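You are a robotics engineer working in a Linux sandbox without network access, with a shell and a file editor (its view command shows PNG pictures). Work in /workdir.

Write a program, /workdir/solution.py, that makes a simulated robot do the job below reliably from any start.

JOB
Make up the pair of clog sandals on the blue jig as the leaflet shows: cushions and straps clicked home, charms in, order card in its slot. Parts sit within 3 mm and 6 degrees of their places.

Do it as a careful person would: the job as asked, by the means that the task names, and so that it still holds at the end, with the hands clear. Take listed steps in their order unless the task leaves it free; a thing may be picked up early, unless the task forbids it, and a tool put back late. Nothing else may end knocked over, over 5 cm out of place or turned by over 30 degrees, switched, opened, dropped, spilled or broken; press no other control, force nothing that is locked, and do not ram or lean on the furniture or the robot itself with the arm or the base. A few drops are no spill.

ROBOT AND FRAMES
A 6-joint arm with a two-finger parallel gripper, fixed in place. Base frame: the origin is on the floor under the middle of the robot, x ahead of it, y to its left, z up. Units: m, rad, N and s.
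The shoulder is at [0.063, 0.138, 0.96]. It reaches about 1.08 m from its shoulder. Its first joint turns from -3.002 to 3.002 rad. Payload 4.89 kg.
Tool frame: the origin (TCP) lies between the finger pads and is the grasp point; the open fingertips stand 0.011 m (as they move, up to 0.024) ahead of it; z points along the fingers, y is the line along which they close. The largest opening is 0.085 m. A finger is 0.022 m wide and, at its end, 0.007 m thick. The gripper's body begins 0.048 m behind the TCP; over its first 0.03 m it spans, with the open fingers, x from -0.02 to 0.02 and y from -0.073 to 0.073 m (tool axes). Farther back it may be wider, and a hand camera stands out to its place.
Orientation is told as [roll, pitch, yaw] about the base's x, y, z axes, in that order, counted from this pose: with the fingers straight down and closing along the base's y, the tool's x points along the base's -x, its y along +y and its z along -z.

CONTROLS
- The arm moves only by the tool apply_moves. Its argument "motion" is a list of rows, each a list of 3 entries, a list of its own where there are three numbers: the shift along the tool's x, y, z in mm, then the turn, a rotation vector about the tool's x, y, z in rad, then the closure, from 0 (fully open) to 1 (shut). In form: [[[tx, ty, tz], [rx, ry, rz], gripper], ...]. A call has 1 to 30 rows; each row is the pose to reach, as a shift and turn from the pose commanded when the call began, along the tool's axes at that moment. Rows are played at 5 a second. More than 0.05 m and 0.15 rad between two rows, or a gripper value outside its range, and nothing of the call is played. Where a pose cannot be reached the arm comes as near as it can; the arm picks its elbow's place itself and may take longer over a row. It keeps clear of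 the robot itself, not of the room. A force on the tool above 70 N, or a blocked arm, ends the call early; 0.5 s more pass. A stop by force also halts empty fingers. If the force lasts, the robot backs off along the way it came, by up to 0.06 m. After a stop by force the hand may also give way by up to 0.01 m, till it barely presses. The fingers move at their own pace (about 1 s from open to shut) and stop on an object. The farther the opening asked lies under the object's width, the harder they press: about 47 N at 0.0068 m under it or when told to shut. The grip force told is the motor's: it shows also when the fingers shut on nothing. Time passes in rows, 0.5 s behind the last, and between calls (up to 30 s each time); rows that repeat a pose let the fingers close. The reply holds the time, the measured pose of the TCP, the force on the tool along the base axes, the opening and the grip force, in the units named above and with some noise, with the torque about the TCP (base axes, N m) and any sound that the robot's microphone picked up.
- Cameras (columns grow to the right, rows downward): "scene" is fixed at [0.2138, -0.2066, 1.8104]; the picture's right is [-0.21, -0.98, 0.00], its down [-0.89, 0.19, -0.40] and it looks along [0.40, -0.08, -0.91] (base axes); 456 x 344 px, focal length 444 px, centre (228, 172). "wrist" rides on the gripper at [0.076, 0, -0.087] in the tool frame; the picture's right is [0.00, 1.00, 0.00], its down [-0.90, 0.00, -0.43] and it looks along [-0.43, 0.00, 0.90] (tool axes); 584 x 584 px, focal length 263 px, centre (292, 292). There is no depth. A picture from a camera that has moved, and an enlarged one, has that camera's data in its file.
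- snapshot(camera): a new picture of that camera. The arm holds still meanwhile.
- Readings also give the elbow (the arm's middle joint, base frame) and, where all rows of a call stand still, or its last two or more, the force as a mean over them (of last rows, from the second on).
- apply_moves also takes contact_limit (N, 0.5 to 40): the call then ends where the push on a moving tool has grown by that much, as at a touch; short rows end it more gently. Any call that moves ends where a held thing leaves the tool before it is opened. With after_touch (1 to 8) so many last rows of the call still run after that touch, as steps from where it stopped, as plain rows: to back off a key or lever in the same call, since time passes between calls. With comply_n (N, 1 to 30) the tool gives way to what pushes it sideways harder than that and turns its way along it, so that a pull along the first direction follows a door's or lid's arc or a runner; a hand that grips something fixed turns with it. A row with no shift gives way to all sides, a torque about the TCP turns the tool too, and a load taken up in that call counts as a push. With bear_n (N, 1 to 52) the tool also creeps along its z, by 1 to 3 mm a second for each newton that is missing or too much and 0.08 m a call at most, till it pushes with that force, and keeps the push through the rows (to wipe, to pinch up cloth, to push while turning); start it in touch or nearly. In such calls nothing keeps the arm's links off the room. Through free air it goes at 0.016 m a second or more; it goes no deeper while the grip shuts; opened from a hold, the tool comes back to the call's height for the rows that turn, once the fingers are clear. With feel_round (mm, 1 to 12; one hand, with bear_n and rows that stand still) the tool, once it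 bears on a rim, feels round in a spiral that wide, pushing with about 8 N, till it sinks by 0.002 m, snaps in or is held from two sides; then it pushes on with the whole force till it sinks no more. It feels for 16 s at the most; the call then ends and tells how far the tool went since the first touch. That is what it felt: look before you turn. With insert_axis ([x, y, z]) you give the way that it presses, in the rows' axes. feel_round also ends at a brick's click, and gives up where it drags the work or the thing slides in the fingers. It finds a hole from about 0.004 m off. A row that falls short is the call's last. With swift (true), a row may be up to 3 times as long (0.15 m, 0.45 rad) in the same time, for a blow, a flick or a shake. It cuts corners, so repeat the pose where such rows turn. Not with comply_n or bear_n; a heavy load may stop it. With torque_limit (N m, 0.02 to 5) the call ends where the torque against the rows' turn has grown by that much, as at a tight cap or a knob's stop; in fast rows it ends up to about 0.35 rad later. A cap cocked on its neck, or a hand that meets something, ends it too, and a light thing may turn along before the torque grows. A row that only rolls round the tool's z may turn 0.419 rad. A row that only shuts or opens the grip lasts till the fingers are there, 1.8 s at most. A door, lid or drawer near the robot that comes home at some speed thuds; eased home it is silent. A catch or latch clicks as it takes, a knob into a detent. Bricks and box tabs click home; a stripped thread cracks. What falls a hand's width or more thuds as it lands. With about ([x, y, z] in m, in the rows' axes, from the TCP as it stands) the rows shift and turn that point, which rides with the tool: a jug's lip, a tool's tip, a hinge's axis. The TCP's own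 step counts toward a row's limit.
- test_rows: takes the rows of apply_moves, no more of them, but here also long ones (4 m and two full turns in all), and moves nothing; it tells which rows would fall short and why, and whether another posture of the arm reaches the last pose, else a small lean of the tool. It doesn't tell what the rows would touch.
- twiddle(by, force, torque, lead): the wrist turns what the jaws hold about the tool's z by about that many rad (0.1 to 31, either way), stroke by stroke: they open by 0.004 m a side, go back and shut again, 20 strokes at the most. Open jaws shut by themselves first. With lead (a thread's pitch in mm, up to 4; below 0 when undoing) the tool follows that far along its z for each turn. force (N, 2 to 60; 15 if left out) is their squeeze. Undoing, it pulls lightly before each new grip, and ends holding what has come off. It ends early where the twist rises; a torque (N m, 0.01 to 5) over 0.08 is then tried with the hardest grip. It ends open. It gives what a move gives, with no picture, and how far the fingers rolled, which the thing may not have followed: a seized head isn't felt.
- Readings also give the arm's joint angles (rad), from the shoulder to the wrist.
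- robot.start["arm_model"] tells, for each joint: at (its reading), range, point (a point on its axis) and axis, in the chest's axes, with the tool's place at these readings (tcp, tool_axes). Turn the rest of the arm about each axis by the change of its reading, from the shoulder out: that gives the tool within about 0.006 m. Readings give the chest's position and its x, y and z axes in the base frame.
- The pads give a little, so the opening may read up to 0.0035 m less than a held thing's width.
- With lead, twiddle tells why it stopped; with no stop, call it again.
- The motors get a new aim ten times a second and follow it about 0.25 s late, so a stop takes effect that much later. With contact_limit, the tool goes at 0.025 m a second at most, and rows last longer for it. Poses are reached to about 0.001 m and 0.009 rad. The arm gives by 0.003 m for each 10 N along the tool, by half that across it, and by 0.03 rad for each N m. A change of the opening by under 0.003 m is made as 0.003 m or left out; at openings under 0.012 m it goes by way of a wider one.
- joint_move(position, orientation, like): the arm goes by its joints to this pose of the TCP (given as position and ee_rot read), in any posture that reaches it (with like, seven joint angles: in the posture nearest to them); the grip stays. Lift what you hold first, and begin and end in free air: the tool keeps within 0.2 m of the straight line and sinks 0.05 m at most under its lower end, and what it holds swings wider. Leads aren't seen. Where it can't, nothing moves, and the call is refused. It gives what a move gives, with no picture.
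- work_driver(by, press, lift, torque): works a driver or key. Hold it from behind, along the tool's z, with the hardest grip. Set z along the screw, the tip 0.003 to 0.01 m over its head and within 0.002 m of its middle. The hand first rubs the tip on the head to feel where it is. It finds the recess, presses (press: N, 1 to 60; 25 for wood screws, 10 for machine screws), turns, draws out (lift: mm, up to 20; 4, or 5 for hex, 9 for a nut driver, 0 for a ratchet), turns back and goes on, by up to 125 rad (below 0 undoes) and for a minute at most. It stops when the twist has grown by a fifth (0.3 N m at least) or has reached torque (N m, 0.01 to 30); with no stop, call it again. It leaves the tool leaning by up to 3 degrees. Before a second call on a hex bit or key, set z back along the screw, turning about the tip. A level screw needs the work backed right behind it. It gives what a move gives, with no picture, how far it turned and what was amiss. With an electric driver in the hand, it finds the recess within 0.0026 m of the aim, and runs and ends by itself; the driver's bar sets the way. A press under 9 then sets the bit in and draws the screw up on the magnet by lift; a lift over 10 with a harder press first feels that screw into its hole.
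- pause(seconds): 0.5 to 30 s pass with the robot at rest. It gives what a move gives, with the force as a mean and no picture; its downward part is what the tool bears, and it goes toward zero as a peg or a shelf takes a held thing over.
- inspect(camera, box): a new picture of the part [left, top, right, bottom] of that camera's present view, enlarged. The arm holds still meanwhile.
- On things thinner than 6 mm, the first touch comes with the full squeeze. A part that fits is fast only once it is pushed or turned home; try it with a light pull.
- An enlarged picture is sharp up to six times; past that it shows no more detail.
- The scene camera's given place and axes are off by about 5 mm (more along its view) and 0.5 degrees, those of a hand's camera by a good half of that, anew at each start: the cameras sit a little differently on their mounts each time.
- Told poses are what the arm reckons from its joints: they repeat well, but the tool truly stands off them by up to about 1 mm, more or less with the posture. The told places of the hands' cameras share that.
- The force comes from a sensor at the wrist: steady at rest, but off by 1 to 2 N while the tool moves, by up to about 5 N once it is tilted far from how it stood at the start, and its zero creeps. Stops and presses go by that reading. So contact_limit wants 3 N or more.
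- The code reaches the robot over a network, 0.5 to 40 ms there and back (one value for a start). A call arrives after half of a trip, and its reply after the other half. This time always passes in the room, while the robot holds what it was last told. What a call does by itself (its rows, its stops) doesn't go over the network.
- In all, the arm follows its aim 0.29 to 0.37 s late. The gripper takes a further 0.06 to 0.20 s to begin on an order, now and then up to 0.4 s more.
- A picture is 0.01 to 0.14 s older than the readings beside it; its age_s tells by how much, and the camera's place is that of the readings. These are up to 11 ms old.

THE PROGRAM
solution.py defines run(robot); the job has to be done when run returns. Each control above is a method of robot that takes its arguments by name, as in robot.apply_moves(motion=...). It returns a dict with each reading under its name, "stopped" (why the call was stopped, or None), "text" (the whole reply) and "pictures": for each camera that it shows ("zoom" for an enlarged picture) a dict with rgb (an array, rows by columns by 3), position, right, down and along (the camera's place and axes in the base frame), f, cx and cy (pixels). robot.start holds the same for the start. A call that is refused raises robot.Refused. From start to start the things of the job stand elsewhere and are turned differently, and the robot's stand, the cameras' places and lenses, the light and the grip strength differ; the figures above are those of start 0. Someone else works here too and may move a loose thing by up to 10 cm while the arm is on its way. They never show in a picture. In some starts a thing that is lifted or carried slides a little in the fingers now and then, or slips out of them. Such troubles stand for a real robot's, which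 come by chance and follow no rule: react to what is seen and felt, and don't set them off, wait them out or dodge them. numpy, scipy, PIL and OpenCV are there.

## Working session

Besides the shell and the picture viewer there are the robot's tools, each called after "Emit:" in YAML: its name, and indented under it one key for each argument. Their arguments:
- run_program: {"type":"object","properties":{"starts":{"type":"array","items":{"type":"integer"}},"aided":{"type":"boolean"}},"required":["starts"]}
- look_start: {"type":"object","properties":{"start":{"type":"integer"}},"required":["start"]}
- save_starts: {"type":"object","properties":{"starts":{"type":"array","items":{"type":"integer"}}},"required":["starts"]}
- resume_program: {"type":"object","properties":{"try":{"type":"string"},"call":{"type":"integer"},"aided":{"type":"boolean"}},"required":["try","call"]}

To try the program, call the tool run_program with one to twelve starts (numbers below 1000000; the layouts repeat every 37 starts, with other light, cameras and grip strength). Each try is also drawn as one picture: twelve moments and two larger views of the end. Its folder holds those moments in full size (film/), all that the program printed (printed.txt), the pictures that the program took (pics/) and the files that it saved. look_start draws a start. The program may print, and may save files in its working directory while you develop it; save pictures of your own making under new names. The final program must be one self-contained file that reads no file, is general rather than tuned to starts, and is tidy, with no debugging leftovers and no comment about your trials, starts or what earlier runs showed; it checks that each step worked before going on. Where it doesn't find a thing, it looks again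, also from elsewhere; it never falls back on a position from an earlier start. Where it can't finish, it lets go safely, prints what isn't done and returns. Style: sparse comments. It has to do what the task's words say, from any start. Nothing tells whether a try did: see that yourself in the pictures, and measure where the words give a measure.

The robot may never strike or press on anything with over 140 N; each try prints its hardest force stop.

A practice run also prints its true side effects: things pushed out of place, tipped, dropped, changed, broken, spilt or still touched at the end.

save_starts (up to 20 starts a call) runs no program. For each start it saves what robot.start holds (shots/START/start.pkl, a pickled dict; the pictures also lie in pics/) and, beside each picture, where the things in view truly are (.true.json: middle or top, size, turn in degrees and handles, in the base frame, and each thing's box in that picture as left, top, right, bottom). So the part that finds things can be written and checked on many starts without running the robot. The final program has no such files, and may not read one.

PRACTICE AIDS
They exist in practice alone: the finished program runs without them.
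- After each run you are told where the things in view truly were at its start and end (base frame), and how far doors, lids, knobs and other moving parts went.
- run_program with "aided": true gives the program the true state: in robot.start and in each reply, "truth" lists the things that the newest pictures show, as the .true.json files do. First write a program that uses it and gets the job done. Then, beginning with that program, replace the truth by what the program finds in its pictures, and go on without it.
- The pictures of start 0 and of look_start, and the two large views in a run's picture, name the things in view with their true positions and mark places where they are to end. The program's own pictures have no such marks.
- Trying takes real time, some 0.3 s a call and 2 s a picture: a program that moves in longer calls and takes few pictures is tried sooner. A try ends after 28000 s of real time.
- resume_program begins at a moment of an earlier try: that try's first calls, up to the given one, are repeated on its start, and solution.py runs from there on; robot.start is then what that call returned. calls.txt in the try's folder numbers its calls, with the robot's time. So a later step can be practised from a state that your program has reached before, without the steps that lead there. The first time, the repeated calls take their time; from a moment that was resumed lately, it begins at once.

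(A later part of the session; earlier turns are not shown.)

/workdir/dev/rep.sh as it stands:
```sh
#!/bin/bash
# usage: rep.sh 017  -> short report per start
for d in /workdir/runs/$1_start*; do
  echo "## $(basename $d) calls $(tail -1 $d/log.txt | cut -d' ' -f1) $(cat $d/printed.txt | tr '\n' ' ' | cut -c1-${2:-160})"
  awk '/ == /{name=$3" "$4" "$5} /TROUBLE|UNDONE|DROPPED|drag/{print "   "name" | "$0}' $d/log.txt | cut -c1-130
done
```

Emit:
run_program:
  starts: [111,112,113,114,115,116,117,118]
  aided: true

```text
start 111: the program ran to its end; ended at 1117 s after 663 calls; force stops 0; side effects: none; picture: runs/026_start111/film.png
truly, at the start (base frame, m): pinned heel tip middle [0.769, 0.044, 0.771], turned -27.0 degrees; clog heel middle [0.812, -0.041, 0.757], turned 130.0 degrees; left clog sole middle [0.757, -0.127, 0.769], turned -45.0 degrees; daisy charm middle [0.904, 0.01, 0.759], turned -153.0 degrees; daisy charm middle [0.853, -0.11, 0.759], turned -14.0 degrees; pinned heel tip middle [0.329, -0.414, 0.771], turned -45.0 degrees; clog heel middle [0.392, -0.477, 0.757], turned -45.0 degrees; right clog sole middle [0.484, -0.414, 0.769], turned -45.0 degrees; daisy charm middle [0.29, -0.506, 0.759], turned 131.0 degrees; daisy charm middle [0.571, -0.593, 0.759], turned 121.0 degrees; stud charm middle [0.321, -0.633, 0.749], turned -23.0 degrees; order card middle [0.598, -0.535, 0.774], turned -135.0 degrees; heel cushion middle [0.882, 0.093, 0.752], turned 134.0 degrees; heel cushion middle [0.334, -0.551, 0.753], turned 161.0 degrees; toe strap middle [0.942, -0.119, 0.764], turned -125.0 degrees; toe strap middle [0.455, -0.55, 0.769], turned -45.0 degrees
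truly, at the end (base frame, m): pinned heel tip middle [0.607, -0.181, 0.785], turned -45.0 degrees; clog heel middle [0.607, -0.181, 0.779], turned -45.0 degrees; left clog sole middle [0.67, -0.243, 0.783], turned -45.0 degrees; daisy charm middle [0.634, -0.38, 0.817], turned -135.0 degrees; daisy charm middle [0.71, -0.306, 0.817], turned -44.0 degrees; stud charm middle [0.689, -0.257, 0.827], turned 61.0 degrees; clog heel middle [0.527, -0.26, 0.779], turned -45.0 degrees; right clog sole middle [0.59, -0.322, 0.783], turned -45.0 degrees; daisy charm middle [0.653, -0.361, 0.817], turned -180.0 degrees; daisy charm middle [0.728, -0.286, 0.817], turned -44.0 degrees; stud charm middle [0.604, -0.341, 0.827], turned -173.0 degrees; order card middle [0.731, -0.385, 0.787], turned -135.0 degrees; heel cushion middle [0.607, -0.181, 0.808], turned -44.0 degrees; heel cushion middle [0.527, -0.26, 0.808], turned 135.0 degrees; toe strap middle [0.719, -0.296, 0.795], turned 136.0 degrees; toe strap middle [0.643, -0.371, 0.795], turned -44.0 degrees
The sandals are made up.

start 112: the program ran to its end; ended at 1201 s after 651 calls; force stops 0; side effects: none; picture: runs/026_start112/film.png
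truly, at the start (base frame, m): pinned heel tip middle [0.653, 0.009, 0.771], turned 142.0 degrees; clog heel middle [0.713, 0.069, 0.757], turned 129.0 degrees; left clog sole middle [0.615, -0.127, 0.769], turned -45.0 degrees; daisy charm middle [0.774, -0.081, 0.759], turned 174.0 degrees; daisy charm middle [0.941, -0.151, 0.75], turned -36.0 degrees; stud charm middle [0.766, -0.008, 0.759], turned -117.0 degrees; pinned heel tip middle [0.176, -0.431, 0.771], turned -10.0 degrees; clog heel middle [0.251, -0.477, 0.757], turned -45.0 degrees; right clog sole middle [0.332, -0.41, 0.769], turned -45.0 degrees; daisy charm middle [0.172, -0.584, 0.759], turned 163.0 degrees; daisy charm middle [0.193, -0.548, 0.759], turned -50.0 degrees; stud charm middle [0.312, -0.501, 0.759], turned 78.0 degrees; order card middle [0.457, -0.535, 0.774], turned -135.0 degrees; heel cushion middle [0.661, 0.141, 0.751], turned -136.0 degrees; heel cushion middle [0.078, -0.455, 0.753], turned 91.0 degrees; toe strap middle [0.824, -0.237, 0.76], turned -45.0 degrees
truly, at the end (base frame, m): pinned heel tip middle [0.465, -0.181, 0.785], turned -45.0 degrees; clog heel middle [0.465, -0.181, 0.779], turned -45.0 degrees; left clog sole middle [0.528, -0.243, 0.783], turned -45.0 degrees; daisy charm middle [0.587, -0.287, 0.817], turned 180.0 degrees; daisy charm middle [0.511, -0.361, 0.817], turned 0.0 degrees; stud charm middle [0.548, -0.258, 0.827], turned -145.0 degrees; pinned heel tip middle [0.386, -0.26, 0.785], turned -45.0 degrees; right clog sole middle [0.448, -0.322, 0.783], turned -45.0 degrees; daisy charm middle [0.492, -0.381, 0.817], turned -46.0 degrees; daisy charm middle [0.568, -0.306, 0.817], turned -90.0 degrees; stud charm middle [0.463, -0.342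, 0.827], turned -90.0 degrees; order card middle [0.591, -0.386, 0.787], turned -135.0 degrees; heel cushion middle [0.465, -0.181, 0.808], turned -46.0 degrees; heel cushion middle [0.386, -0.26, 0.808], turned 134.0 degrees; toe strap middle [0.577, -0.296, 0.795], turned -45.0 degrees; toe strap middle [0.502, -0.371, 0.795], turned -45.0 degrees
The sandals are made up.

start 113: the program ran to its end; ended at 2259 s after 1197 calls; force stops 0; side effects: none; picture: runs/026_start113/film.png
truly, at the start (base frame, m): pinned heel tip middle [0.893, 0.005, 0.771], turned -132.0 degrees; clog heel middle [0.921, -0.154, 0.757], turned -146.0 degrees; left clog sole middle [0.757, -0.127, 0.769], turned -45.0 degrees; daisy charm middle [0.849, 0.079, 0.759], turned -53.0 degrees; pinned heel tip middle [0.357, -0.436, 0.771], turned 124.0 degrees; clog heel middle [0.389, -0.53, 0.757], turned -42.0 degrees; right clog sole middle [0.473, -0.41, 0.769], turned -45.0 degrees; daisy charm middle [0.373, -0.639, 0.757], turned -43.0 degrees; daisy charm middle [0.31, -0.518, 0.759], turned 103.0 degrees; stud charm middle [0.233, -0.523, 0.75], turned -156.0 degrees; order card middle [0.598, -0.534, 0.774], turned -135.0 degrees; heel cushion middle [0.832, 0.049, 0.753], turned 149.0 degrees; heel cushion middle [0.251, -0.445, 0.753], turned 84.0 degrees; toe strap middle [0.753, 0.026, 0.764], turned 56.0 degrees; toe strap middle [0.469, -0.693, 0.764], turned -44.0 degrees; instep strap middle [1.056, -0.121, 0.757], turned 13.0 degrees
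truly, at the end (base frame, m): pinned heel tip middle [0.606, -0.181, 0.785], turned -45.0 degrees; clog heel middle [0.606, -0.181, 0.779], turned -44.0 degrees; left clog sole middle [0.668, -0.243, 0.783], turned -45.0 degrees; daisy charm middle [0.62, -0.39, 0.817], turned 174.0 degrees; daisy charm middle [0.726, -0.287, 0.817], turned -90.0 degrees; stud charm middle [0.688, -0.258, 0.827], turned 104.0 degrees; pinned heel tip middle [0.527, -0.259, 0.785], turned -47.0 degrees; clog heel middle [0.527, -0.259, 0.779], turned -47.0 degrees; right clog sole middle [0.582, -0.327, 0.783], turned -51.0 degrees; daisy charm middle [0.641, -0.373, 0.817], turned -52.0 degrees; daisy charm middle [0.708, -0.306, 0.817], turned 136.0 degrees; stud charm middle [0.595, -0.348, 0.827], turned -36.0 degrees; order card middle [0.683, -0.409, 0.777], turned -92.0 degrees; heel cushion middle [0.606, -0.181, 0.808], turned -44.0 degrees; heel cushion middle [0.527, -0.259, 0.808], turned 133.0 degrees; toe strap middle [0.717, -0.297, 0.795], turned -45.0 degrees
Stopped: the order card could not be fitted
Traceback (most recent call last):
  File "solution.py", line 2229, in run
    job.assemble()
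    ~~~~~~~~~~~~^^
  File "solution.py", line 2191, in assemble
    raise Trouble(f'the {step.name} could not be fitted')
<run_path>.Trouble: the order card could not be fitted
Not done: order card

start 114: the program ran to its end; ended at 1705 s after 1017 calls; force stops 0; side effects: none; picture: runs/026_start114/film.png
truly, at the start (base frame, m): pinned heel tip middle [0.773, 0.024, 0.771], turned 58.0 degrees; clog heel middle [0.854, -0.091, 0.757], turned 174.0 degrees; left clog sole middle [0.757, -0.127, 0.769], turned -45.0 degrees; daisy charm middle [0.855, -0.279, 0.759], turned 130.0 degrees; pinned heel tip middle [0.288, -0.583, 0.769], turned -83.0 degrees; clog heel middle [0.392, -0.477, 0.757], turned -45.0 degrees; right clog sole middle [0.473, -0.41, 0.769], turned -45.0 degrees; daisy charm middle [0.404, -0.577, 0.759], turned -154.0 degrees; daisy charm middle [0.322, -0.508, 0.759], turned 159.0 degrees; stud charm middle [0.456, -0.65, 0.759], turned -21.0 degrees; order card middle [0.598, -0.534, 0.774], turned -135.0 degrees; heel cushion middle [0.851, 0.056, 0.753], turned -39.0 degrees; heel cushion middle [0.257, -0.453, 0.753], turned -79.0 degrees; toe strap middle [0.979, -0.229, 0.758], turned -45.0 degrees; toe strap middle [0.313, -0.411, 0.764], turned -161.0 degrees; instep strap middle [1.008, -0.095, 0.774], turned -47.0 degrees
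truly, at the end (base frame, m): pinned heel tip middle [0.607, -0.18, 0.785], turned -45.0 degrees; left clog sole middle [0.669, -0.242, 0.783], turned -45.0 degrees; daisy charm middle [0.728, -0.286, 0.817], turned -179.0 degrees; daisy charm middle [0.632, -0.381, 0.817], turned -90.0 degrees; stud charm middle [0.689, -0.257, 0.827], turned 167.0 degrees; clog heel middle [0.526, -0.259, 0.779], turned -45.0 degrees; right clog sole middle [0.589, -0.322, 0.783], turned -45.0 degrees; daisy charm middle [0.708, -0.305, 0.817], turned 180.0 degrees; daisy charm middle [0.651, -0.361, 0.817], turned 180.0 degrees; stud charm middle [0.604, -0.342, 0.827], turned 82.0 degrees; order card middle [0.798, -0.4, 0.747], turned -137.0 degrees; heel cushion middle [0.607, -0.18, 0.808], turned -45.0 degrees; heel cushion middle [0.526, -0.26, 0.808], turned -45.0 degrees; toe strap middle [0.718, -0.296, 0.795], turned -45.0 degrees; toe strap middle [0.642, -0.371, 0.795], turned -45.0 degrees; instep strap middle [0.689, -0.257, 0.8], turned -45.0 degrees
Stopped: the order card could not be fitted
Traceback (most recent call last):
  File "solution.py", line 2229, in run
    job.assemble()
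    ~~~~~~~~~~~~^^
  File "solution.py", line 2191, in assemble
    raise Trouble(f'the {step.name} could not be fitted')
<run_path>.Trouble: the order card could not be fitted
Not done: order card

start 115: the program ran to its end; ended at 1029 s after 612 calls; force stops 0; side effects: none; picture: runs/026_start115/film.png
truly, at the start (base frame, m): pinned heel tip middle [0.701, -0.01, 0.771], turned 29.0 degrees; clog heel middle [0.613, -0.061, 0.757], turned -105.0 degrees; left clog sole middle [0.58, -0.162, 0.769], turned -45.0 degrees; daisy charm middle [0.712, -0.305, 0.759], turned -6.0 degrees; daisy charm middle [0.696, 0.09, 0.75], turned 137.0 degrees; stud charm middle [0.781, -0.274, 0.75], turned -121.0 degrees; pinned heel tip middle [0.152, -0.449, 0.771], turned -45.0 degrees; clog heel middle [0.215, -0.512, 0.757], turned -45.0 degrees; right clog sole middle [0.313, -0.452, 0.769], turned -55.0 degrees; daisy charm middle [0.126, -0.546, 0.759], turned 115.0 degrees; daisy charm middle [0.098, -0.47, 0.759], turned 43.0 degrees; stud charm middle [0.07, -0.503, 0.759], turned -54.0 degrees; order card middle [0.421, -0.57, 0.774], turned -135.0 degrees; heel cushion middle [0.607, 0.069, 0.753], turned 80.0 degrees; heel cushion middle [0.116, -0.621, 0.75], turned 120.0 degrees; toe strap middle [0.731, -0.179, 0.764], turned 60.0 degrees
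truly, at the end (base frame, m): pinned heel tip middle [0.43, -0.215, 0.785], turned -46.0 degrees; clog heel middle [0.431, -0.215, 0.779], turned -45.0 degrees; left clog sole middle [0.492, -0.278, 0.783], turned -45.0 degrees; daisy charm middle [0.551, -0.321, 0.817], turned -45.0 degrees; daisy charm middle [0.456, -0.417, 0.817], turned 90.0 degrees; stud charm middle [0.513, -0.293, 0.827], turned 42.0 degrees; pinned heel tip middle [0.35, -0.296, 0.785], turned -45.0 degrees; clog heel middle [0.351, -0.295, 0.779], turned -45.0 degrees; right clog sole middle [0.412, -0.358, 0.783], turned -45.0 degrees; daisy charm middle [0.476, -0.398, 0.817], turned 135.0 degrees; daisy charm middle [0.533, -0.341, 0.817], turned -90.0 degrees; stud charm middle [0.427, -0.378, 0.827], turned 142.0 degrees; order card middle [0.555, -0.42, 0.787], turned -135.0 degrees; heel cushion middle [0.43, -0.216, 0.808], turned 135.0 degrees; heel cushion middle [0.35, -0.296, 0.808], turned 134.0 degrees; toe strap middle [0.542, -0.331, 0.795], turned -45.0 degrees
The sandals are made up.

start 116: the program ran to its end; ended at 1077 s after 622 calls; force stops 0; side effects: none; picture: runs/026_start116/film.png
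truly, at the start (base frame, m): pinned heel tip middle [0.744, -0.042, 0.769], turned 155.0 degrees; clog heel middle [0.559, -0.081, 0.757], turned -67.0 degrees; left clog sole middle [0.58, -0.233, 0.769], turned -45.0 degrees; daisy charm middle [0.614, 0.028, 0.748], turned -22.0 degrees; daisy charm middle [0.871, -0.236, 0.759], turned -137.0 degrees; stud charm middle [0.722, -0.121, 0.759], turned -17.0 degrees; pinned heel tip middle [0.212, -0.599, 0.771], turned -34.0 degrees; clog heel middle [0.098, -0.676, 0.754], turned 57.0 degrees; right clog sole middle [0.297, -0.516, 0.769], turned -45.0 degrees; daisy charm middle [0.081, -0.537, 0.759], turned 37.0 degrees; daisy charm middle [0.27, -0.816, 0.757], turned 122.0 degrees; stud charm middle [0.166, -0.486, 0.759], turned 104.0 degrees; order card middle [0.421, -0.64, 0.774], turned -135.0 degrees; heel cushion middle [0.613, -0.007, 0.753], turned -140.0 degrees; heel cushion middle [0.036, -0.597, 0.753], turned 8.0 degrees; toe strap middle [0.687, -0.154, 0.764], turned -130.0 degrees
truly, at the end (base frame, m): pinned heel tip middle [0.35, -0.366, 0.785], turned -45.0 degrees; clog heel middle [0.43, -0.287, 0.779], turned -46.0 degrees; left clog sole middle [0.493, -0.348, 0.783], turned -45.0 degrees; daisy charm middle [0.552, -0.392, 0.817], turned 45.0 degrees; daisy charm middle [0.532, -0.411, 0.817], turned 45.0 degrees; stud charm middle [0.513, -0.363, 0.827], turned 65.0 degrees; right clog sole middle [0.412, -0.427, 0.783], turned -45.0 degrees; daisy charm middle [0.476, -0.467, 0.817], turned 180.0 degrees; daisy charm middle [0.456, -0.486, 0.817], turned 135.0 degrees; stud charm middle [0.427, -0.448, 0.827], turned 92.0 degrees; order card middle [0.556, -0.493, 0.787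], turned -135.0 degrees; heel cushion middle [0.43, -0.287, 0.808], turned 135.0 degrees; heel cushion middle [0.35, -0.366, 0.808], turned -45.0 degrees; toe strap middle [0.542, -0.401, 0.795], turned 135.0 degrees; toe strap middle [0.466, -0.477, 0.795], turned -46.0 degrees; instep strap middle [0.513, -0.363, 0.8], turned 135.0 degrees
The sandals are made up.

start 117: the program ran to its end; ended at 1055 s after 609 calls; force stops 0; side effects: none; picture: runs/026_start117/film.png
truly, at the start (base frame, m): pinned heel tip middle [0.583, -0.018, 0.771], turned -45.0 degrees; clog heel middle [0.711, -0.013, 0.757], turned 82.0 degrees; left clog sole middle [0.58, -0.162, 0.769], turned -45.0 degrees; daisy charm middle [0.435, -0.078, 0.75], turned 70.0 degrees; daisy charm middle [0.797, -0.141, 0.759], turned 68.0 degrees; stud charm middle [0.73, -0.154, 0.759], turned -47.0 degrees; pinned heel tip middle [0.127, -0.449, 0.771], turned -157.0 degrees; clog heel middle [0.215, -0.512, 0.757], turned -45.0 degrees; right clog sole middle [0.297, -0.446, 0.769], turned -45.0 degrees; daisy charm middle [0.202, -0.679, 0.757], turned -179.0 degrees; daisy charm middle [0.098, -0.56, 0.759], turned 100.0 degrees; stud charm middle [0.385, -0.638, 0.759], turned 169.0 degrees; order card middle [0.421, -0.57, 0.774], turned -135.0 degrees; heel cushion middle [0.596, 0.07, 0.753], turned 59.0 degrees; heel cushion middle [0.145, -0.558, 0.753], turned -68.0 degrees; toe strap middle [0.681, -0.126, 0.764], turned -32.0 degrees
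truly, at the end (base frame, m): pinned heel tip middle [0.43, -0.216, 0.785], turned -45.0 degrees; clog heel middle [0.43, -0.215, 0.779], turned -45.0 degrees; left clog sole middle [0.492, -0.278, 0.783], turned -45.0 degrees; daisy charm middle [0.552, -0.321, 0.817], turned 45.0 degrees; daisy charm middle [0.532, -0.34, 0.817], turned 45.0 degrees; stud charm middle [0.512, -0.293, 0.827], turned -1.0 degrees; clog heel middle [0.351, -0.296, 0.779], turned -45.0 degrees; right clog sole middle [0.413, -0.358, 0.783], turned -45.0 degrees; daisy charm middle [0.458, -0.416, 0.817], turned -90.0 degrees; daisy charm middle [0.477, -0.397, 0.817], turned 90.0 degrees; stud charm middle [0.429, -0.378, 0.827], turned -50.0 degrees; order card middle [0.556, -0.422, 0.787], turned -135.0 degrees; heel cushion middle [0.43, -0.216, 0.808], turned 135.0 degrees; heel cushion middle [0.351, -0.296, 0.808], turned 134.0 degrees; toe strap middle [0.542, -0.331, 0.795], turned -45.0 degrees; toe strap middle [0.467, -0.407, 0.795], turned -45.0 degrees
The sandals are made up.

start 118: the program ran to its end; ended at 1274 s after 695 calls; force stops 0; side effects: none; picture: runs/026_start118/film.png
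truly, at the start (base frame, m): pinned heel tip middle [0.833, 0.081, 0.769], turned 134.0 degrees; clog heel middle [0.928, -0.201, 0.754], turned 49.0 degrees; left clog sole middle [0.694, -0.156, 0.769], turned -40.0 degrees; daisy charm middle [0.656, 0.03, 0.759], turned -151.0 degrees; daisy charm middle [0.84, 0.004, 0.759], turned 98.0 degrees; pinned heel tip middle [0.233, -0.445, 0.771], turned -151.0 degrees; clog heel middle [0.339, -0.507, 0.757], turned -47.0 degrees; right clog sole middle [0.403, -0.41, 0.769], turned -45.0 degrees; daisy charm middle [0.282, -0.627, 0.759], turned -41.0 degrees; daisy charm middle [0.416, -0.691, 0.759], turned 6.0 degrees; stud charm middle [0.465, -0.635, 0.759], turned 85.0 degrees; order card middle [0.527, -0.534, 0.774], turned -135.0 degrees; heel cushion middle [0.776, -0.028, 0.753], turned -159.0 degrees; heel cushion middle [0.192, -0.523, 0.753], turned -29.0 degrees; toe strap middle [0.883, -0.131, 0.764], turned 102.0 degrees; toe strap middle [0.384, -0.549, 0.769], turned -45.0 degrees
truly, at the end (base frame, m): pinned heel tip middle [0.536, -0.181, 0.785], turned -45.0 degrees; left clog sole middle [0.598, -0.244, 0.783], turned -45.0 degrees; daisy charm middle [0.657, -0.288, 0.817], turned -45.0 degrees; daisy charm middle [0.638, -0.307, 0.817], turned 180.0 degrees; stud charm middle [0.618, -0.258, 0.827], turned 89.0 degrees; pinned heel tip middle [0.457, -0.26, 0.785], turned -45.0 degrees; clog heel middle [0.536, -0.181, 0.779], turned -45.0 degrees; right clog sole middle [0.519, -0.322, 0.783], turned -45.0 degrees; daisy charm middle [0.563, -0.381, 0.817], turned -46.0 degrees; daisy charm middle [0.582, -0.362, 0.817], turned -135.0 degrees; stud charm middle [0.534, -0.343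, 0.827], turned -168.0 degrees; order card middle [0.662, -0.386, 0.787], turned -135.0 degrees; heel cushion middle [0.536, -0.181, 0.808], turned 135.0 degrees; heel cushion middle [0.457, -0.26, 0.808], turned -46.0 degrees; toe strap middle [0.572, -0.372, 0.795], turned -46.0 degrees; toe strap middle [0.647, -0.297, 0.795], turned -45.0 degrees
The sandals are made up.
```

```bash
cd /workdir; dev/rep.sh 026 40 | cut -c1-120 | awk '/^##/{n=0} {if(n++<9)print}'; for s in 113 114; do echo "#### $s"; awk '/== order card 1$/{f=1} f' runs/026_start$s/log.txt | grep -v "trace" | head -48 | cut -c1-170; done
```

```text
## 026_start111 calls c661 The sandals are made up. 
   left sole 1 | c146 TROUBLE stopped in row 4: the held thing left the tool; the commanded pose is now the measured one
   left stud 1 | c547 TROUBLE stopped in row 7: the held thing left the tool; the commanded pose is now the measured one
## 026_start112 calls c649 The sandals are made up. 
   left daisy 2 | c426 TROUBLE the daisy is not where it was seen
## 026_start113 calls c1195 Stopped: the order card could not be fit
   left stud 2 | c602 TROUBLE the arm fell short
   order card 1 | c726 UNDONE order card
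   order card 3 | c761 TROUBLE the order card is held too awkwardly
   order card 5 | c789 drag [-0.0 -26.0 0.0] touch [0.0 0.0 -1.0]
   order card 5 | c791    dragged [-0.2 -26.3 -3.0] [-0.5 0.1 0.2]
   order card 6 | c804 drag [-0.0 -26.0 0.0] touch [0.5 -0.4 -0.9]
   order card 6 | c806    dragged [-0.0 -26.4 -2.8] [-0.4 0.8 1.8]
   order card 7 | c826 drag [9.9 -24.0 0.0] touch [0.1 -0.0 0.5]
## 026_start114 calls c1015 Stopped: the order card could not be fit
   order card 1 | c571 UNDONE order card
   order card 3 | c595 TROUBLE the order card is not where it was seen
   order card 5 | c621 UNDONE order card
   order card 7 | c674 TROUBLE the order card does not sit in its place
   order card 9 | c689 drag [18.4 -18.4 0.0] touch [0.5 -0.1 -4.0]
   order card 9 | c691    dragged [18.9 -18.0 -5.0] [0.0 1.1 3.0]
   order card 10 | c704 drag [18.4 18.4 0.0] touch [0.3 0.1 -1.5]
   order card 10 | c706    dragged [17.8 18.9 -3.2] [-0.4 0.1 0.1]
## 026_start115 calls c610 The sandals are made up. 
   left heel tip | c43 TROUBLE the heel tip has moved
## 026_start116 calls c620 The sandals are made up. 
   right heel 1 | c113 TROUBLE the heel has moved
## 026_start117 calls c607 The sandals are made up. 
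## 026_start118 calls c693 The sandals are made up. 
   right heel tip | c67 TROUBLE the heel tip has moved
   right heel tip | c84 TROUBLE the fingers did not get hold of the heel tip
   right heel tip | c101 TROUBLE the fingers did not get hold of the heel tip
   right heel tip | c119 TROUBLE the fingers did not get hold of the heel tip
#### 113
c687 == order card 1
c693    shot 190 examine order card 0.86
c693 examined order card 0.86 [148.0 -200.0 3.7]r[-0.1 -6.4 -0.0] tilt 6.44 moved [-1.3 0.5 0.6]
c693 plan direct cost 0.10 w 1.60 gap 6.00 short 0.00 slants 6.44 0.00 place [135.2 -0.0 16.5]r[0.0 -0.0 0.0]
c696    shot 191 hover order card 0.98
c696 hover 0.98 [-0.0 0.1 -0.0] [0.0 -0.0 -0.1]
c698 gripped 1.60 of 1.60 force 30.60 [-0.5 0.3 0.1] None [0.1 0.2 -0.1]
c702 in hand 0.94 0.94 [0.0 -0.1 0.0] [0.2 -0.2 -0.0]
c702    shot 192 in hand order card 0.94
c704 refit jig 0.78 0.18 [0.2 0.4] -0.06 -> [0.4 0.3] -0.01
c704    shot 193 refit jig 0.78
c709    landed 3 [-0.1 0.0 -0.2] [0.0 0.1 -0.1]
c710    lowered [0.0 0.1 0.3] short 0 [-0.4 -0.0 1.2] stopped in row 19: the force on the tool changed by as much 
c713 refit order card 0.58 1.00 [0.1 -0.0] -0.74 -> [135.5 0.3] -0.76
c713    shot 194 refit order card 0.58
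c717 refit jig 0.78 0.17 [0.1 0.1] -0.02 -> [0.5 0.4] -0.04
c717    shot 195 refit jig 0.78
c717    shot 196 sits order card 0.98
c717 sits? 0.98 1.50 4.19 [0.2 0.5 0.1]
c722 refit order card 0.58 1.00 [0.3 -0.3] -0.36 -> [135.7 0.0] -0.40
c722    shot 200 refit order card 0.58
c726 refit jig 0.91 0.08 [-0.3 -0.1] -0.03 -> [0.2 0.3] -0.07
c726    shot 201 refit jig 0.91
c726    shot 202 sits order card 0.70
c726 sits? 0.70 5.22 0.33 [-0.7 0.5 5.1]
c726 UNDONE order card
c729 refit stud 0.83 0.75 [0.4 -0.7] 0.07 -> [14.6 -60.2] -179.92
c729    shot 203 refit stud 0.83
c732 refit stud 0.82 0.75 [0.7 -0.1] -0.11 -> [13.6 58.9] 0.09
c732    shot 204 refit stud 0.82
c735 refit daisy 0.93 0.77 [0.3 -0.6] -0.14 -> [62.4 -67.2] 134.69
c735    shot 205 refit daisy 0.93
c738 refit daisy 0.93 0.77 [0.4 -0.3] -0.17 -> [62.5 -40.0] 89.65
c738    shot 206 refit daisy 0.93
c741 refit daisy 0.94 0.77 [-0.0 0.2] 0.13 -> [62.1 39.4] 135.25
c741    shot 207 refit daisy 0.94
c744 refit daisy 0.93 0.77 [-0.4 -0.5] -0.10 -> [61.7 65.7] 0.02
c744    shot 208 refit daisy 0.93
c744 == order card 3
c750    shot 212 examine order card 0.59
c750 examined order card 0.59 [131.8 27.9 50.0]r[81.9 -8.6 6.0] tilt 82.28 moved [-3.6 4.8 8.9]
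c750 plan direct cost 1.38 w 1.60 gap 6.00 short 0.00 slants 38.21 45.00 place [135.2 0.1 16.5]r[0.0 -0.0 -0.1]
c752    shot 213 hover order card 0.54
c752 hover 0.54 [-0.0 0.0 0.0] [-0.0 -0.1 0.4]
c754 gripped 2.40 of 1.60 force 31.10 [3.9 -0.8 1.3] None [1.2 -0.5 0.3]
c758 in hand 0.57 0.73 [-33.5 0.3 50.9] [0.1 -4.3 0.1]
c758    shot 214 in hand order card 0.73
c761 in hand 0.80 0.94 [36.2 0.6 13.3] [-0.9 20.6 -0.1]
#### 114
c534 == order card 1
c540    shot 142 examine order card 0.82
c540 examined order card 0.82 [147.8 -200.4 3.3]r[-0.1 -4.6 0.2] tilt 4.63 moved [0.0 -0.4 0.2]
c540 plan direct cost 0.07 w 1.60 gap 6.00 short 0.00 slants 4.63 0.00 place [135.1 0.1 16.5]r[-0.0 0.0 -0.1]
c542    shot 143 hover order card 0.88
c542 hover 0.88 [-0.4 0.1 -0.0] [0.0 0.1 -0.1]
c544 gripped 1.50 of 1.60 force 30.50 [-0.7 0.1 0.3] None [0.4 0.6 0.0]
c548 in hand 0.95 0.95 [0.1 -0.0 -0.4] [-0.4 -0.2 -0.1]
c548    shot 144 in hand order card 0.95
c550 refit jig 0.79 0.17 [0.1 -0.6] 0.06 -> [0.2 -0.4] 0.01
c550    shot 145 refit jig 0.79
c554    landed 2 [0.3 -0.0 -0.0] [-0.1 -0.1 -0.1]
c555    lowered [0.2 0.3 0.3] short 0 [0.0 0.1 0.2] stopped in row 19: the force on the tool changed by as much 
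c558 refit order card 0.50 1.00 [0.1 -0.2] -0.57 -> [135.3 -0.5] -0.56
c558    shot 146 refit order card 0.50
c562 refit jig 0.72 0.17 [0.1 -0.0] -0.02 -> [0.4 -0.4] -0.01
c562    shot 147 refit jig 0.72
c562    shot 148 sits order card 0.98
c562 sits? 0.98 1.57 4.24 [0.2 0.4 -0.4]
c567 refit order card 0.54 1.00 [0.1 -0.0] -0.38 -> [135.5 -0.5] -0.39
c567    shot 152 refit order card 0.54
c571 refit jig 0.75 0.14 [-0.4 0.0] 0.06 -> [-0.1 -0.4] 0.05
c571    shot 153 refit jig 0.75
c571    shot 154 sits order card 0.74
c571 sits? 0.74 3.54 0.21 [-0.2 -0.4 3.5]
c571 UNDONE order card
c574 refit stud 0.81 0.75 [-0.4 -0.2] -0.18 -> [13.3 -60.5] 134.51
c574    shot 155 refit stud 0.81
c577 refit stud 0.83 0.75 [-0.8 0.1] -0.07 -> [13.6 60.0] -179.84
c577    shot 156 refit stud 0.83
c580 refit daisy 0.94 0.80 [-0.2 -0.5] 0.15 -> [61.4 -67.9] 134.85
c580    shot 157 refit daisy 0.94
c583 refit daisy 0.94 0.80 [-0.1 -0.0] -0.10 -> [61.6 -40.4] 44.60
c583    shot 158 refit daisy 0.94
c586 refit daisy 0.94 0.80 [-0.5 0.1] -0.57 -> [61.8 40.2] -0.28
c586    shot 159 refit daisy 0.94
c589 refit daisy 0.94 0.80 [0.1 0.0] 0.06 -> [62.3 67.1] 90.36
c589    shot 160 refit daisy 0.94
c589 == order card 3
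c595    shot 164 examine order card 0.48
c595 examined order card 0.48 [133.8 -6.6 69.6]r[-179.0 -5.2 1.3] tilt 178.78 moved [-1.4 -5.5 4.6]
c595 TROUBLE the order card is not where it was seen
c601    shot 165 round order card 0.86
c601 missing []
c601 == order card 5
c607    shot 169 examine order card 0.83
c607 examined order card 0.83 [135.5 0.3 16.3]r[0.5 -4.1 -0.1] tilt 4.12 moved [0.0 -0.1 0.2]
c608 refit order card 0.53 1.00 [-0.0 -0.3] 0.06 -> [134.9 -0.6] 0.11
```

```bash
cd /workdir; OMP_NUM_THREADS=1 python3 dev/shots.py 026_start113:196,200,202,212 026_start114:148,152,154,164 -s 270 -c 7
```

```text
(no output)
```

View /workdir/tmp/a.png

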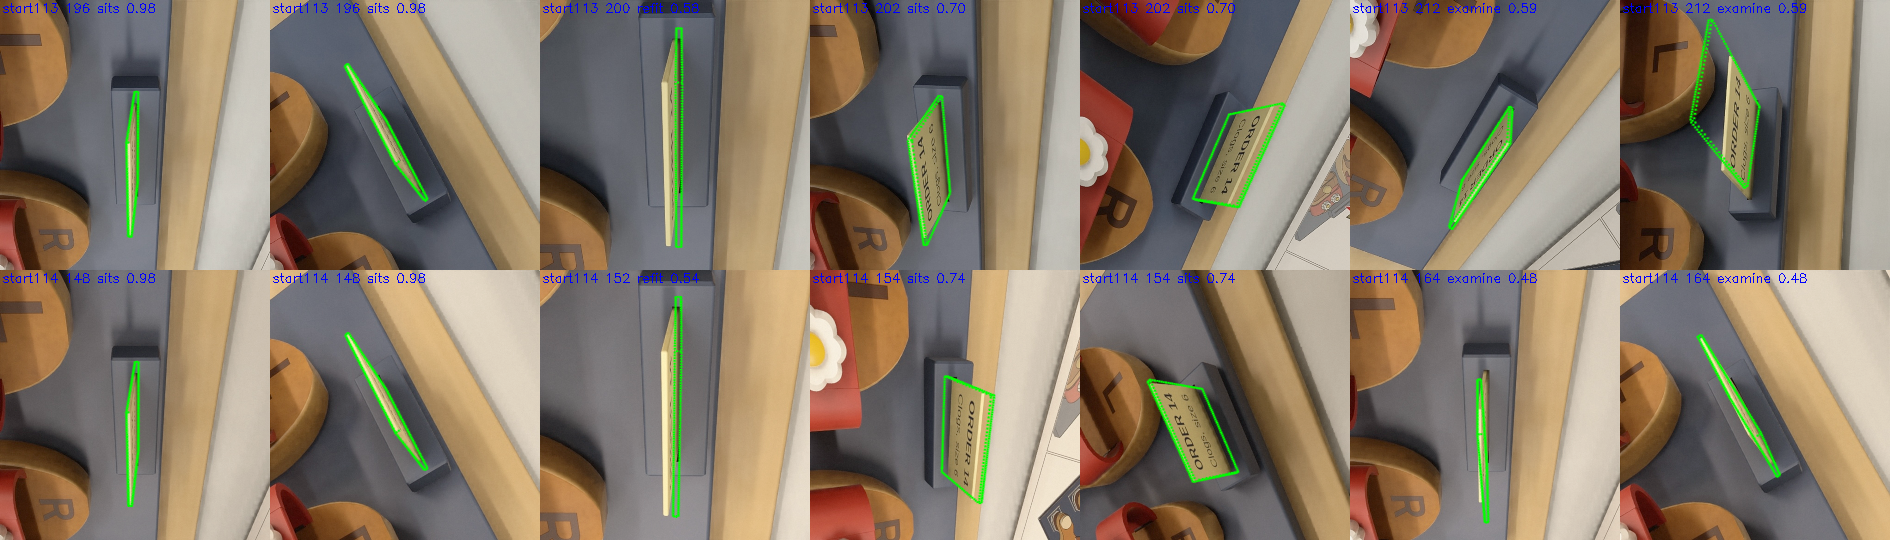

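```bash
cd /workdir; for d in runs/01[5-9]_start* runs/02*_start*; do [ -f $d/log.txt ] && awk -v d=$(basename $d) '/ == /{$1="";$2="";name=$0} /left the tool|slipped out/&&/TROUBLE/{print "SLIP",d,name} /UNDONE/{print "UNDONE",d,$0, "| during",name}' $d/log.txt; done | sort | cut -c1-110; echo; grep -h "slid\|in hand" runs/026*/log.txt | grep -v shot | awk '$4<0.6' | head -20
```

```text
SLIP 017_start0   left cushion 1
SLIP 017_start0   right instep strap 2
SLIP 017_start10   left toe strap 1
SLIP 017_start10   left toe strap 4
SLIP 017_start3   left instep strap 1
SLIP 017_start3   left toe strap 3
SLIP 017_start8   left sole 1
SLIP 018_start0   left heel tip 1
SLIP 018_start0   right heel 1
SLIP 018_start10   left sole 1
SLIP 018_start14   left heel 1
SLIP 021_start39   order card 3
SLIP 021_start44   left daisy 1 1
SLIP 021_start44   left heel 1
SLIP 021_start45   right stud 1
SLIP 022_start46   left stud 1
SLIP 022_start46   right sole 1
SLIP 022_start56   left stud 1
SLIP 023_start78   left cushion 3
SLIP 023_start78   right heel tip 1
SLIP 023_start78   right toe strap 1
SLIP 024_start37   left heel tip 1
SLIP 024_start47   left toe strap 1
SLIP 024_start47   left toe strap 4
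SLIP 024_start47   right daisy 1 3
SLIP 024_start48   left daisy 1 1
SLIP 024_start48   right instep strap 6
SLIP 024_start49   right toe strap 3
SLIP 024_start55   left toe strap 8
SLIP 024_start76   right instep strap 2
SLIP 025_start37   right heel 1
SLIP 025_start37   right stud 5
SLIP 025_start55   left daisy 2 1
SLIP 025_start55   left toe strap 1
SLIP 026_start111   left sole 1
SLIP 026_start111   left stud 1
UNDONE 021_start39 c640 UNDONE order card | during   order card 1
UNDONE 021_start40 c541 UNDONE order card | during   order card 1
UNDONE 026_start113 c726 UNDONE order card | during   order card 1
UNDONE 026_start114 c571 UNDONE order card | during   order card 1
UNDONE 026_start114 c621 UNDONE order card | during   order card 5

c51 in hand 0.51 0.59 [0.7 -0.1 -1.1] [-0.1 1.4 0.8]
c61 in hand 0.57 0.57 [0.1 0.0 0.3] [-0.1 1.0 1.0]
c758 in hand 0.57 0.73 [-33.5 0.3 50.9] [0.1 -4.3 0.1]
c766 in hand 0.54 0.89 [-43.9 -0.3 3.9] [0.0 -20.4 -0.4]
c94 in hand 0.20 0.92 [-5.3 -0.0 1.6] [-0.0 -3.2 0.0]
c221 in hand 0.54 0.61 [0.2 0.1 -0.4] [-0.8 3.9 0.4]
```

```bash
cd /workdir; awk '{c=substr($1,2)+0} c>=60 && c<=140' runs/026_start118/log.txt | grep -v "trace\|landed" | cut -c1-190; grep -E "^c(82|99) " runs/026_start118/text.txt | cut -c1-600
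```

```text
c65    shot 9 examine heel tip 0.84
c65 examined heel tip 0.84 [-126.0 -344.5 1.5]r[0.2 -0.0 -105.5] tilt 0.17 moved [0.2 -0.3 1.4]
c65 plan direct cost 0.07 w 30.00 gap 6.00 short 0.00 slants 0.17 0.00 place [-98.3 -57.0 15.0]r[0.0 0.0 0.1]
c67    shot 10 hover heel tip -0.33
c67 hover -0.33 [0.0 -0.0 -0.0] [0.0 -0.0 -0.0]
c67 TROUBLE the heel tip has moved
c73    shot 11 round left sole 0.91 right sole 0.86
c73 missing []
c73 == right heel tip 3
c79    shot 13 examine heel tip 0.81
c79 examined heel tip 0.81 [-100.8 -256.0 1.3]r[-0.1 0.1 -105.5] tilt 0.14 moved [-0.4 -0.2 1.1]
c79 plan direct cost 1.77 w 30.00 gap 3.00 short 0.00 slants 7.64 7.50 place [-98.3 -57.0 15.0]r[0.0 0.0 0.1]
c81    shot 14 hover heel tip 0.83
c81 hover 0.83 [-0.0 0.0 -0.1] [0.1 -0.2 0.1]
c82 gripped 36.50 of 30.00 force 0.00 [0.1 -0.1 1.0] stopped in row 11: the force on the tool changed by as much as was asked; the commanded pose now lies on the row's line, as far along as 
c84 TROUBLE the fingers did not get hold of the heel tip
c90    shot 15 round left sole 0.91 right sole 0.86
c90 missing []
c90 == right heel tip 5
c96    shot 17 examine heel tip 0.77
c96 examined heel tip 0.77 [-100.7 -256.0 1.0]r[0.3 0.1 -105.4] tilt 0.28 moved [0.1 -0.0 -0.2]
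c96 plan direct cost 1.73 w 30.00 gap 3.00 short 0.00 slants 0.28 0.00 place [-98.3 -57.0 15.0]r[0.0 0.0 0.1]
c98    shot 18 hover heel tip 0.86
c98 hover 0.86 [-0.1 0.1 -0.2] [0.1 0.1 -0.1]
c99 gripped 36.00 of 30.00 force 0.10 [0.4 0.1 0.4] stopped in row 11: the force on the tool changed by as much as was asked; the commanded pose now lies on the row's line, as far along as t
c101 TROUBLE the fingers did not get hold of the heel tip
c107    shot 19 round left sole 0.91 right sole 0.86
c107 missing []
c107 == right heel tip 7
c113    shot 21 examine heel tip 0.74
c113 examined heel tip 0.74 [-100.7 -256.1 1.1]r[0.3 0.1 -105.6] tilt 0.25 moved [0.1 -0.1 0.3]
c113 plan direct cost 2.10 w 30.00 gap 3.00 short 0.00 slants 15.04 15.00 place [-98.3 -57.0 15.0]r[0.0 0.0 0.1]
c116    shot 22 hover heel tip 0.95
c116 hover 0.95 [0.1 0.0 -0.1] [0.1 0.0 0.1]
c117 gripped 35.50 of 30.00 force 0.30 [-0.4 -0.1 1.3] stopped in row 11: the force on the tool changed by as much as was asked; the commanded pose now lies on the row's line, as far along a
c119 TROUBLE the fingers did not get hold of the heel tip
c125    shot 23 round left sole 0.91 right sole 0.86
c125 missing []
c125 == right heel tip 9
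c131    shot 25 examine heel tip 0.78
c131 examined heel tip 0.78 [-100.7 -255.9 0.9]r[0.3 0.1 -105.4] tilt 0.28 moved [-0.2 0.1 -0.2]
c131 plan direct cost 2.30 w 30.00 gap 3.00 short 0.00 slants 22.45 22.50 place [-98.3 -57.0 15.0]r[0.0 0.0 0.1]
c133    shot 26 hover heel tip 0.90
c133 hover 0.90 [-0.3 -0.2 -0.1] [0.1 0.1 -0.2]
c135 gripped 30.00 of 30.00 force 43.20 [0.4 0.3 1.0] None [0.3 -0.1 0.2]
c139 in hand 0.83 0.83 [0.1 -0.1 0.2] [0.3 0.3 0.4]
c139    shot 27 in hand heel tip 0.83
c82 apply_moves {'contact_limit': 6} 11 time_s: 152.2 | position: [0.315, -0.403, 0.8054] | ee_rot: [-0.003, -0.136, 2.086] | ft_force: [0.0, -0.2, 1.0] | moment: [0.01, 0.04, 0.03] | grip_width: 0.0365 | grasp_force: 0.0 | stopped in row 11: the force on the tool changed by as much as was asked; the commanded pose now lies on the row's line, as far along as the tool got
c99 apply_moves {'contact_limit': 6} 11 time_s: 181.9 | position: [0.3127, -0.4007, 0.8055] | ee_rot: [0.01, 0.0, -1.057] | ft_force: [0.3, -0.2, 0.4] | moment: [0.04, -0.01, 0.0] | grip_width: 0.036 | grasp_force: 0.1 | stopped in row 11: the force on the tool changed by as much as was asked; the commanded pose now lies on the row's line, as far along as the tool got
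```

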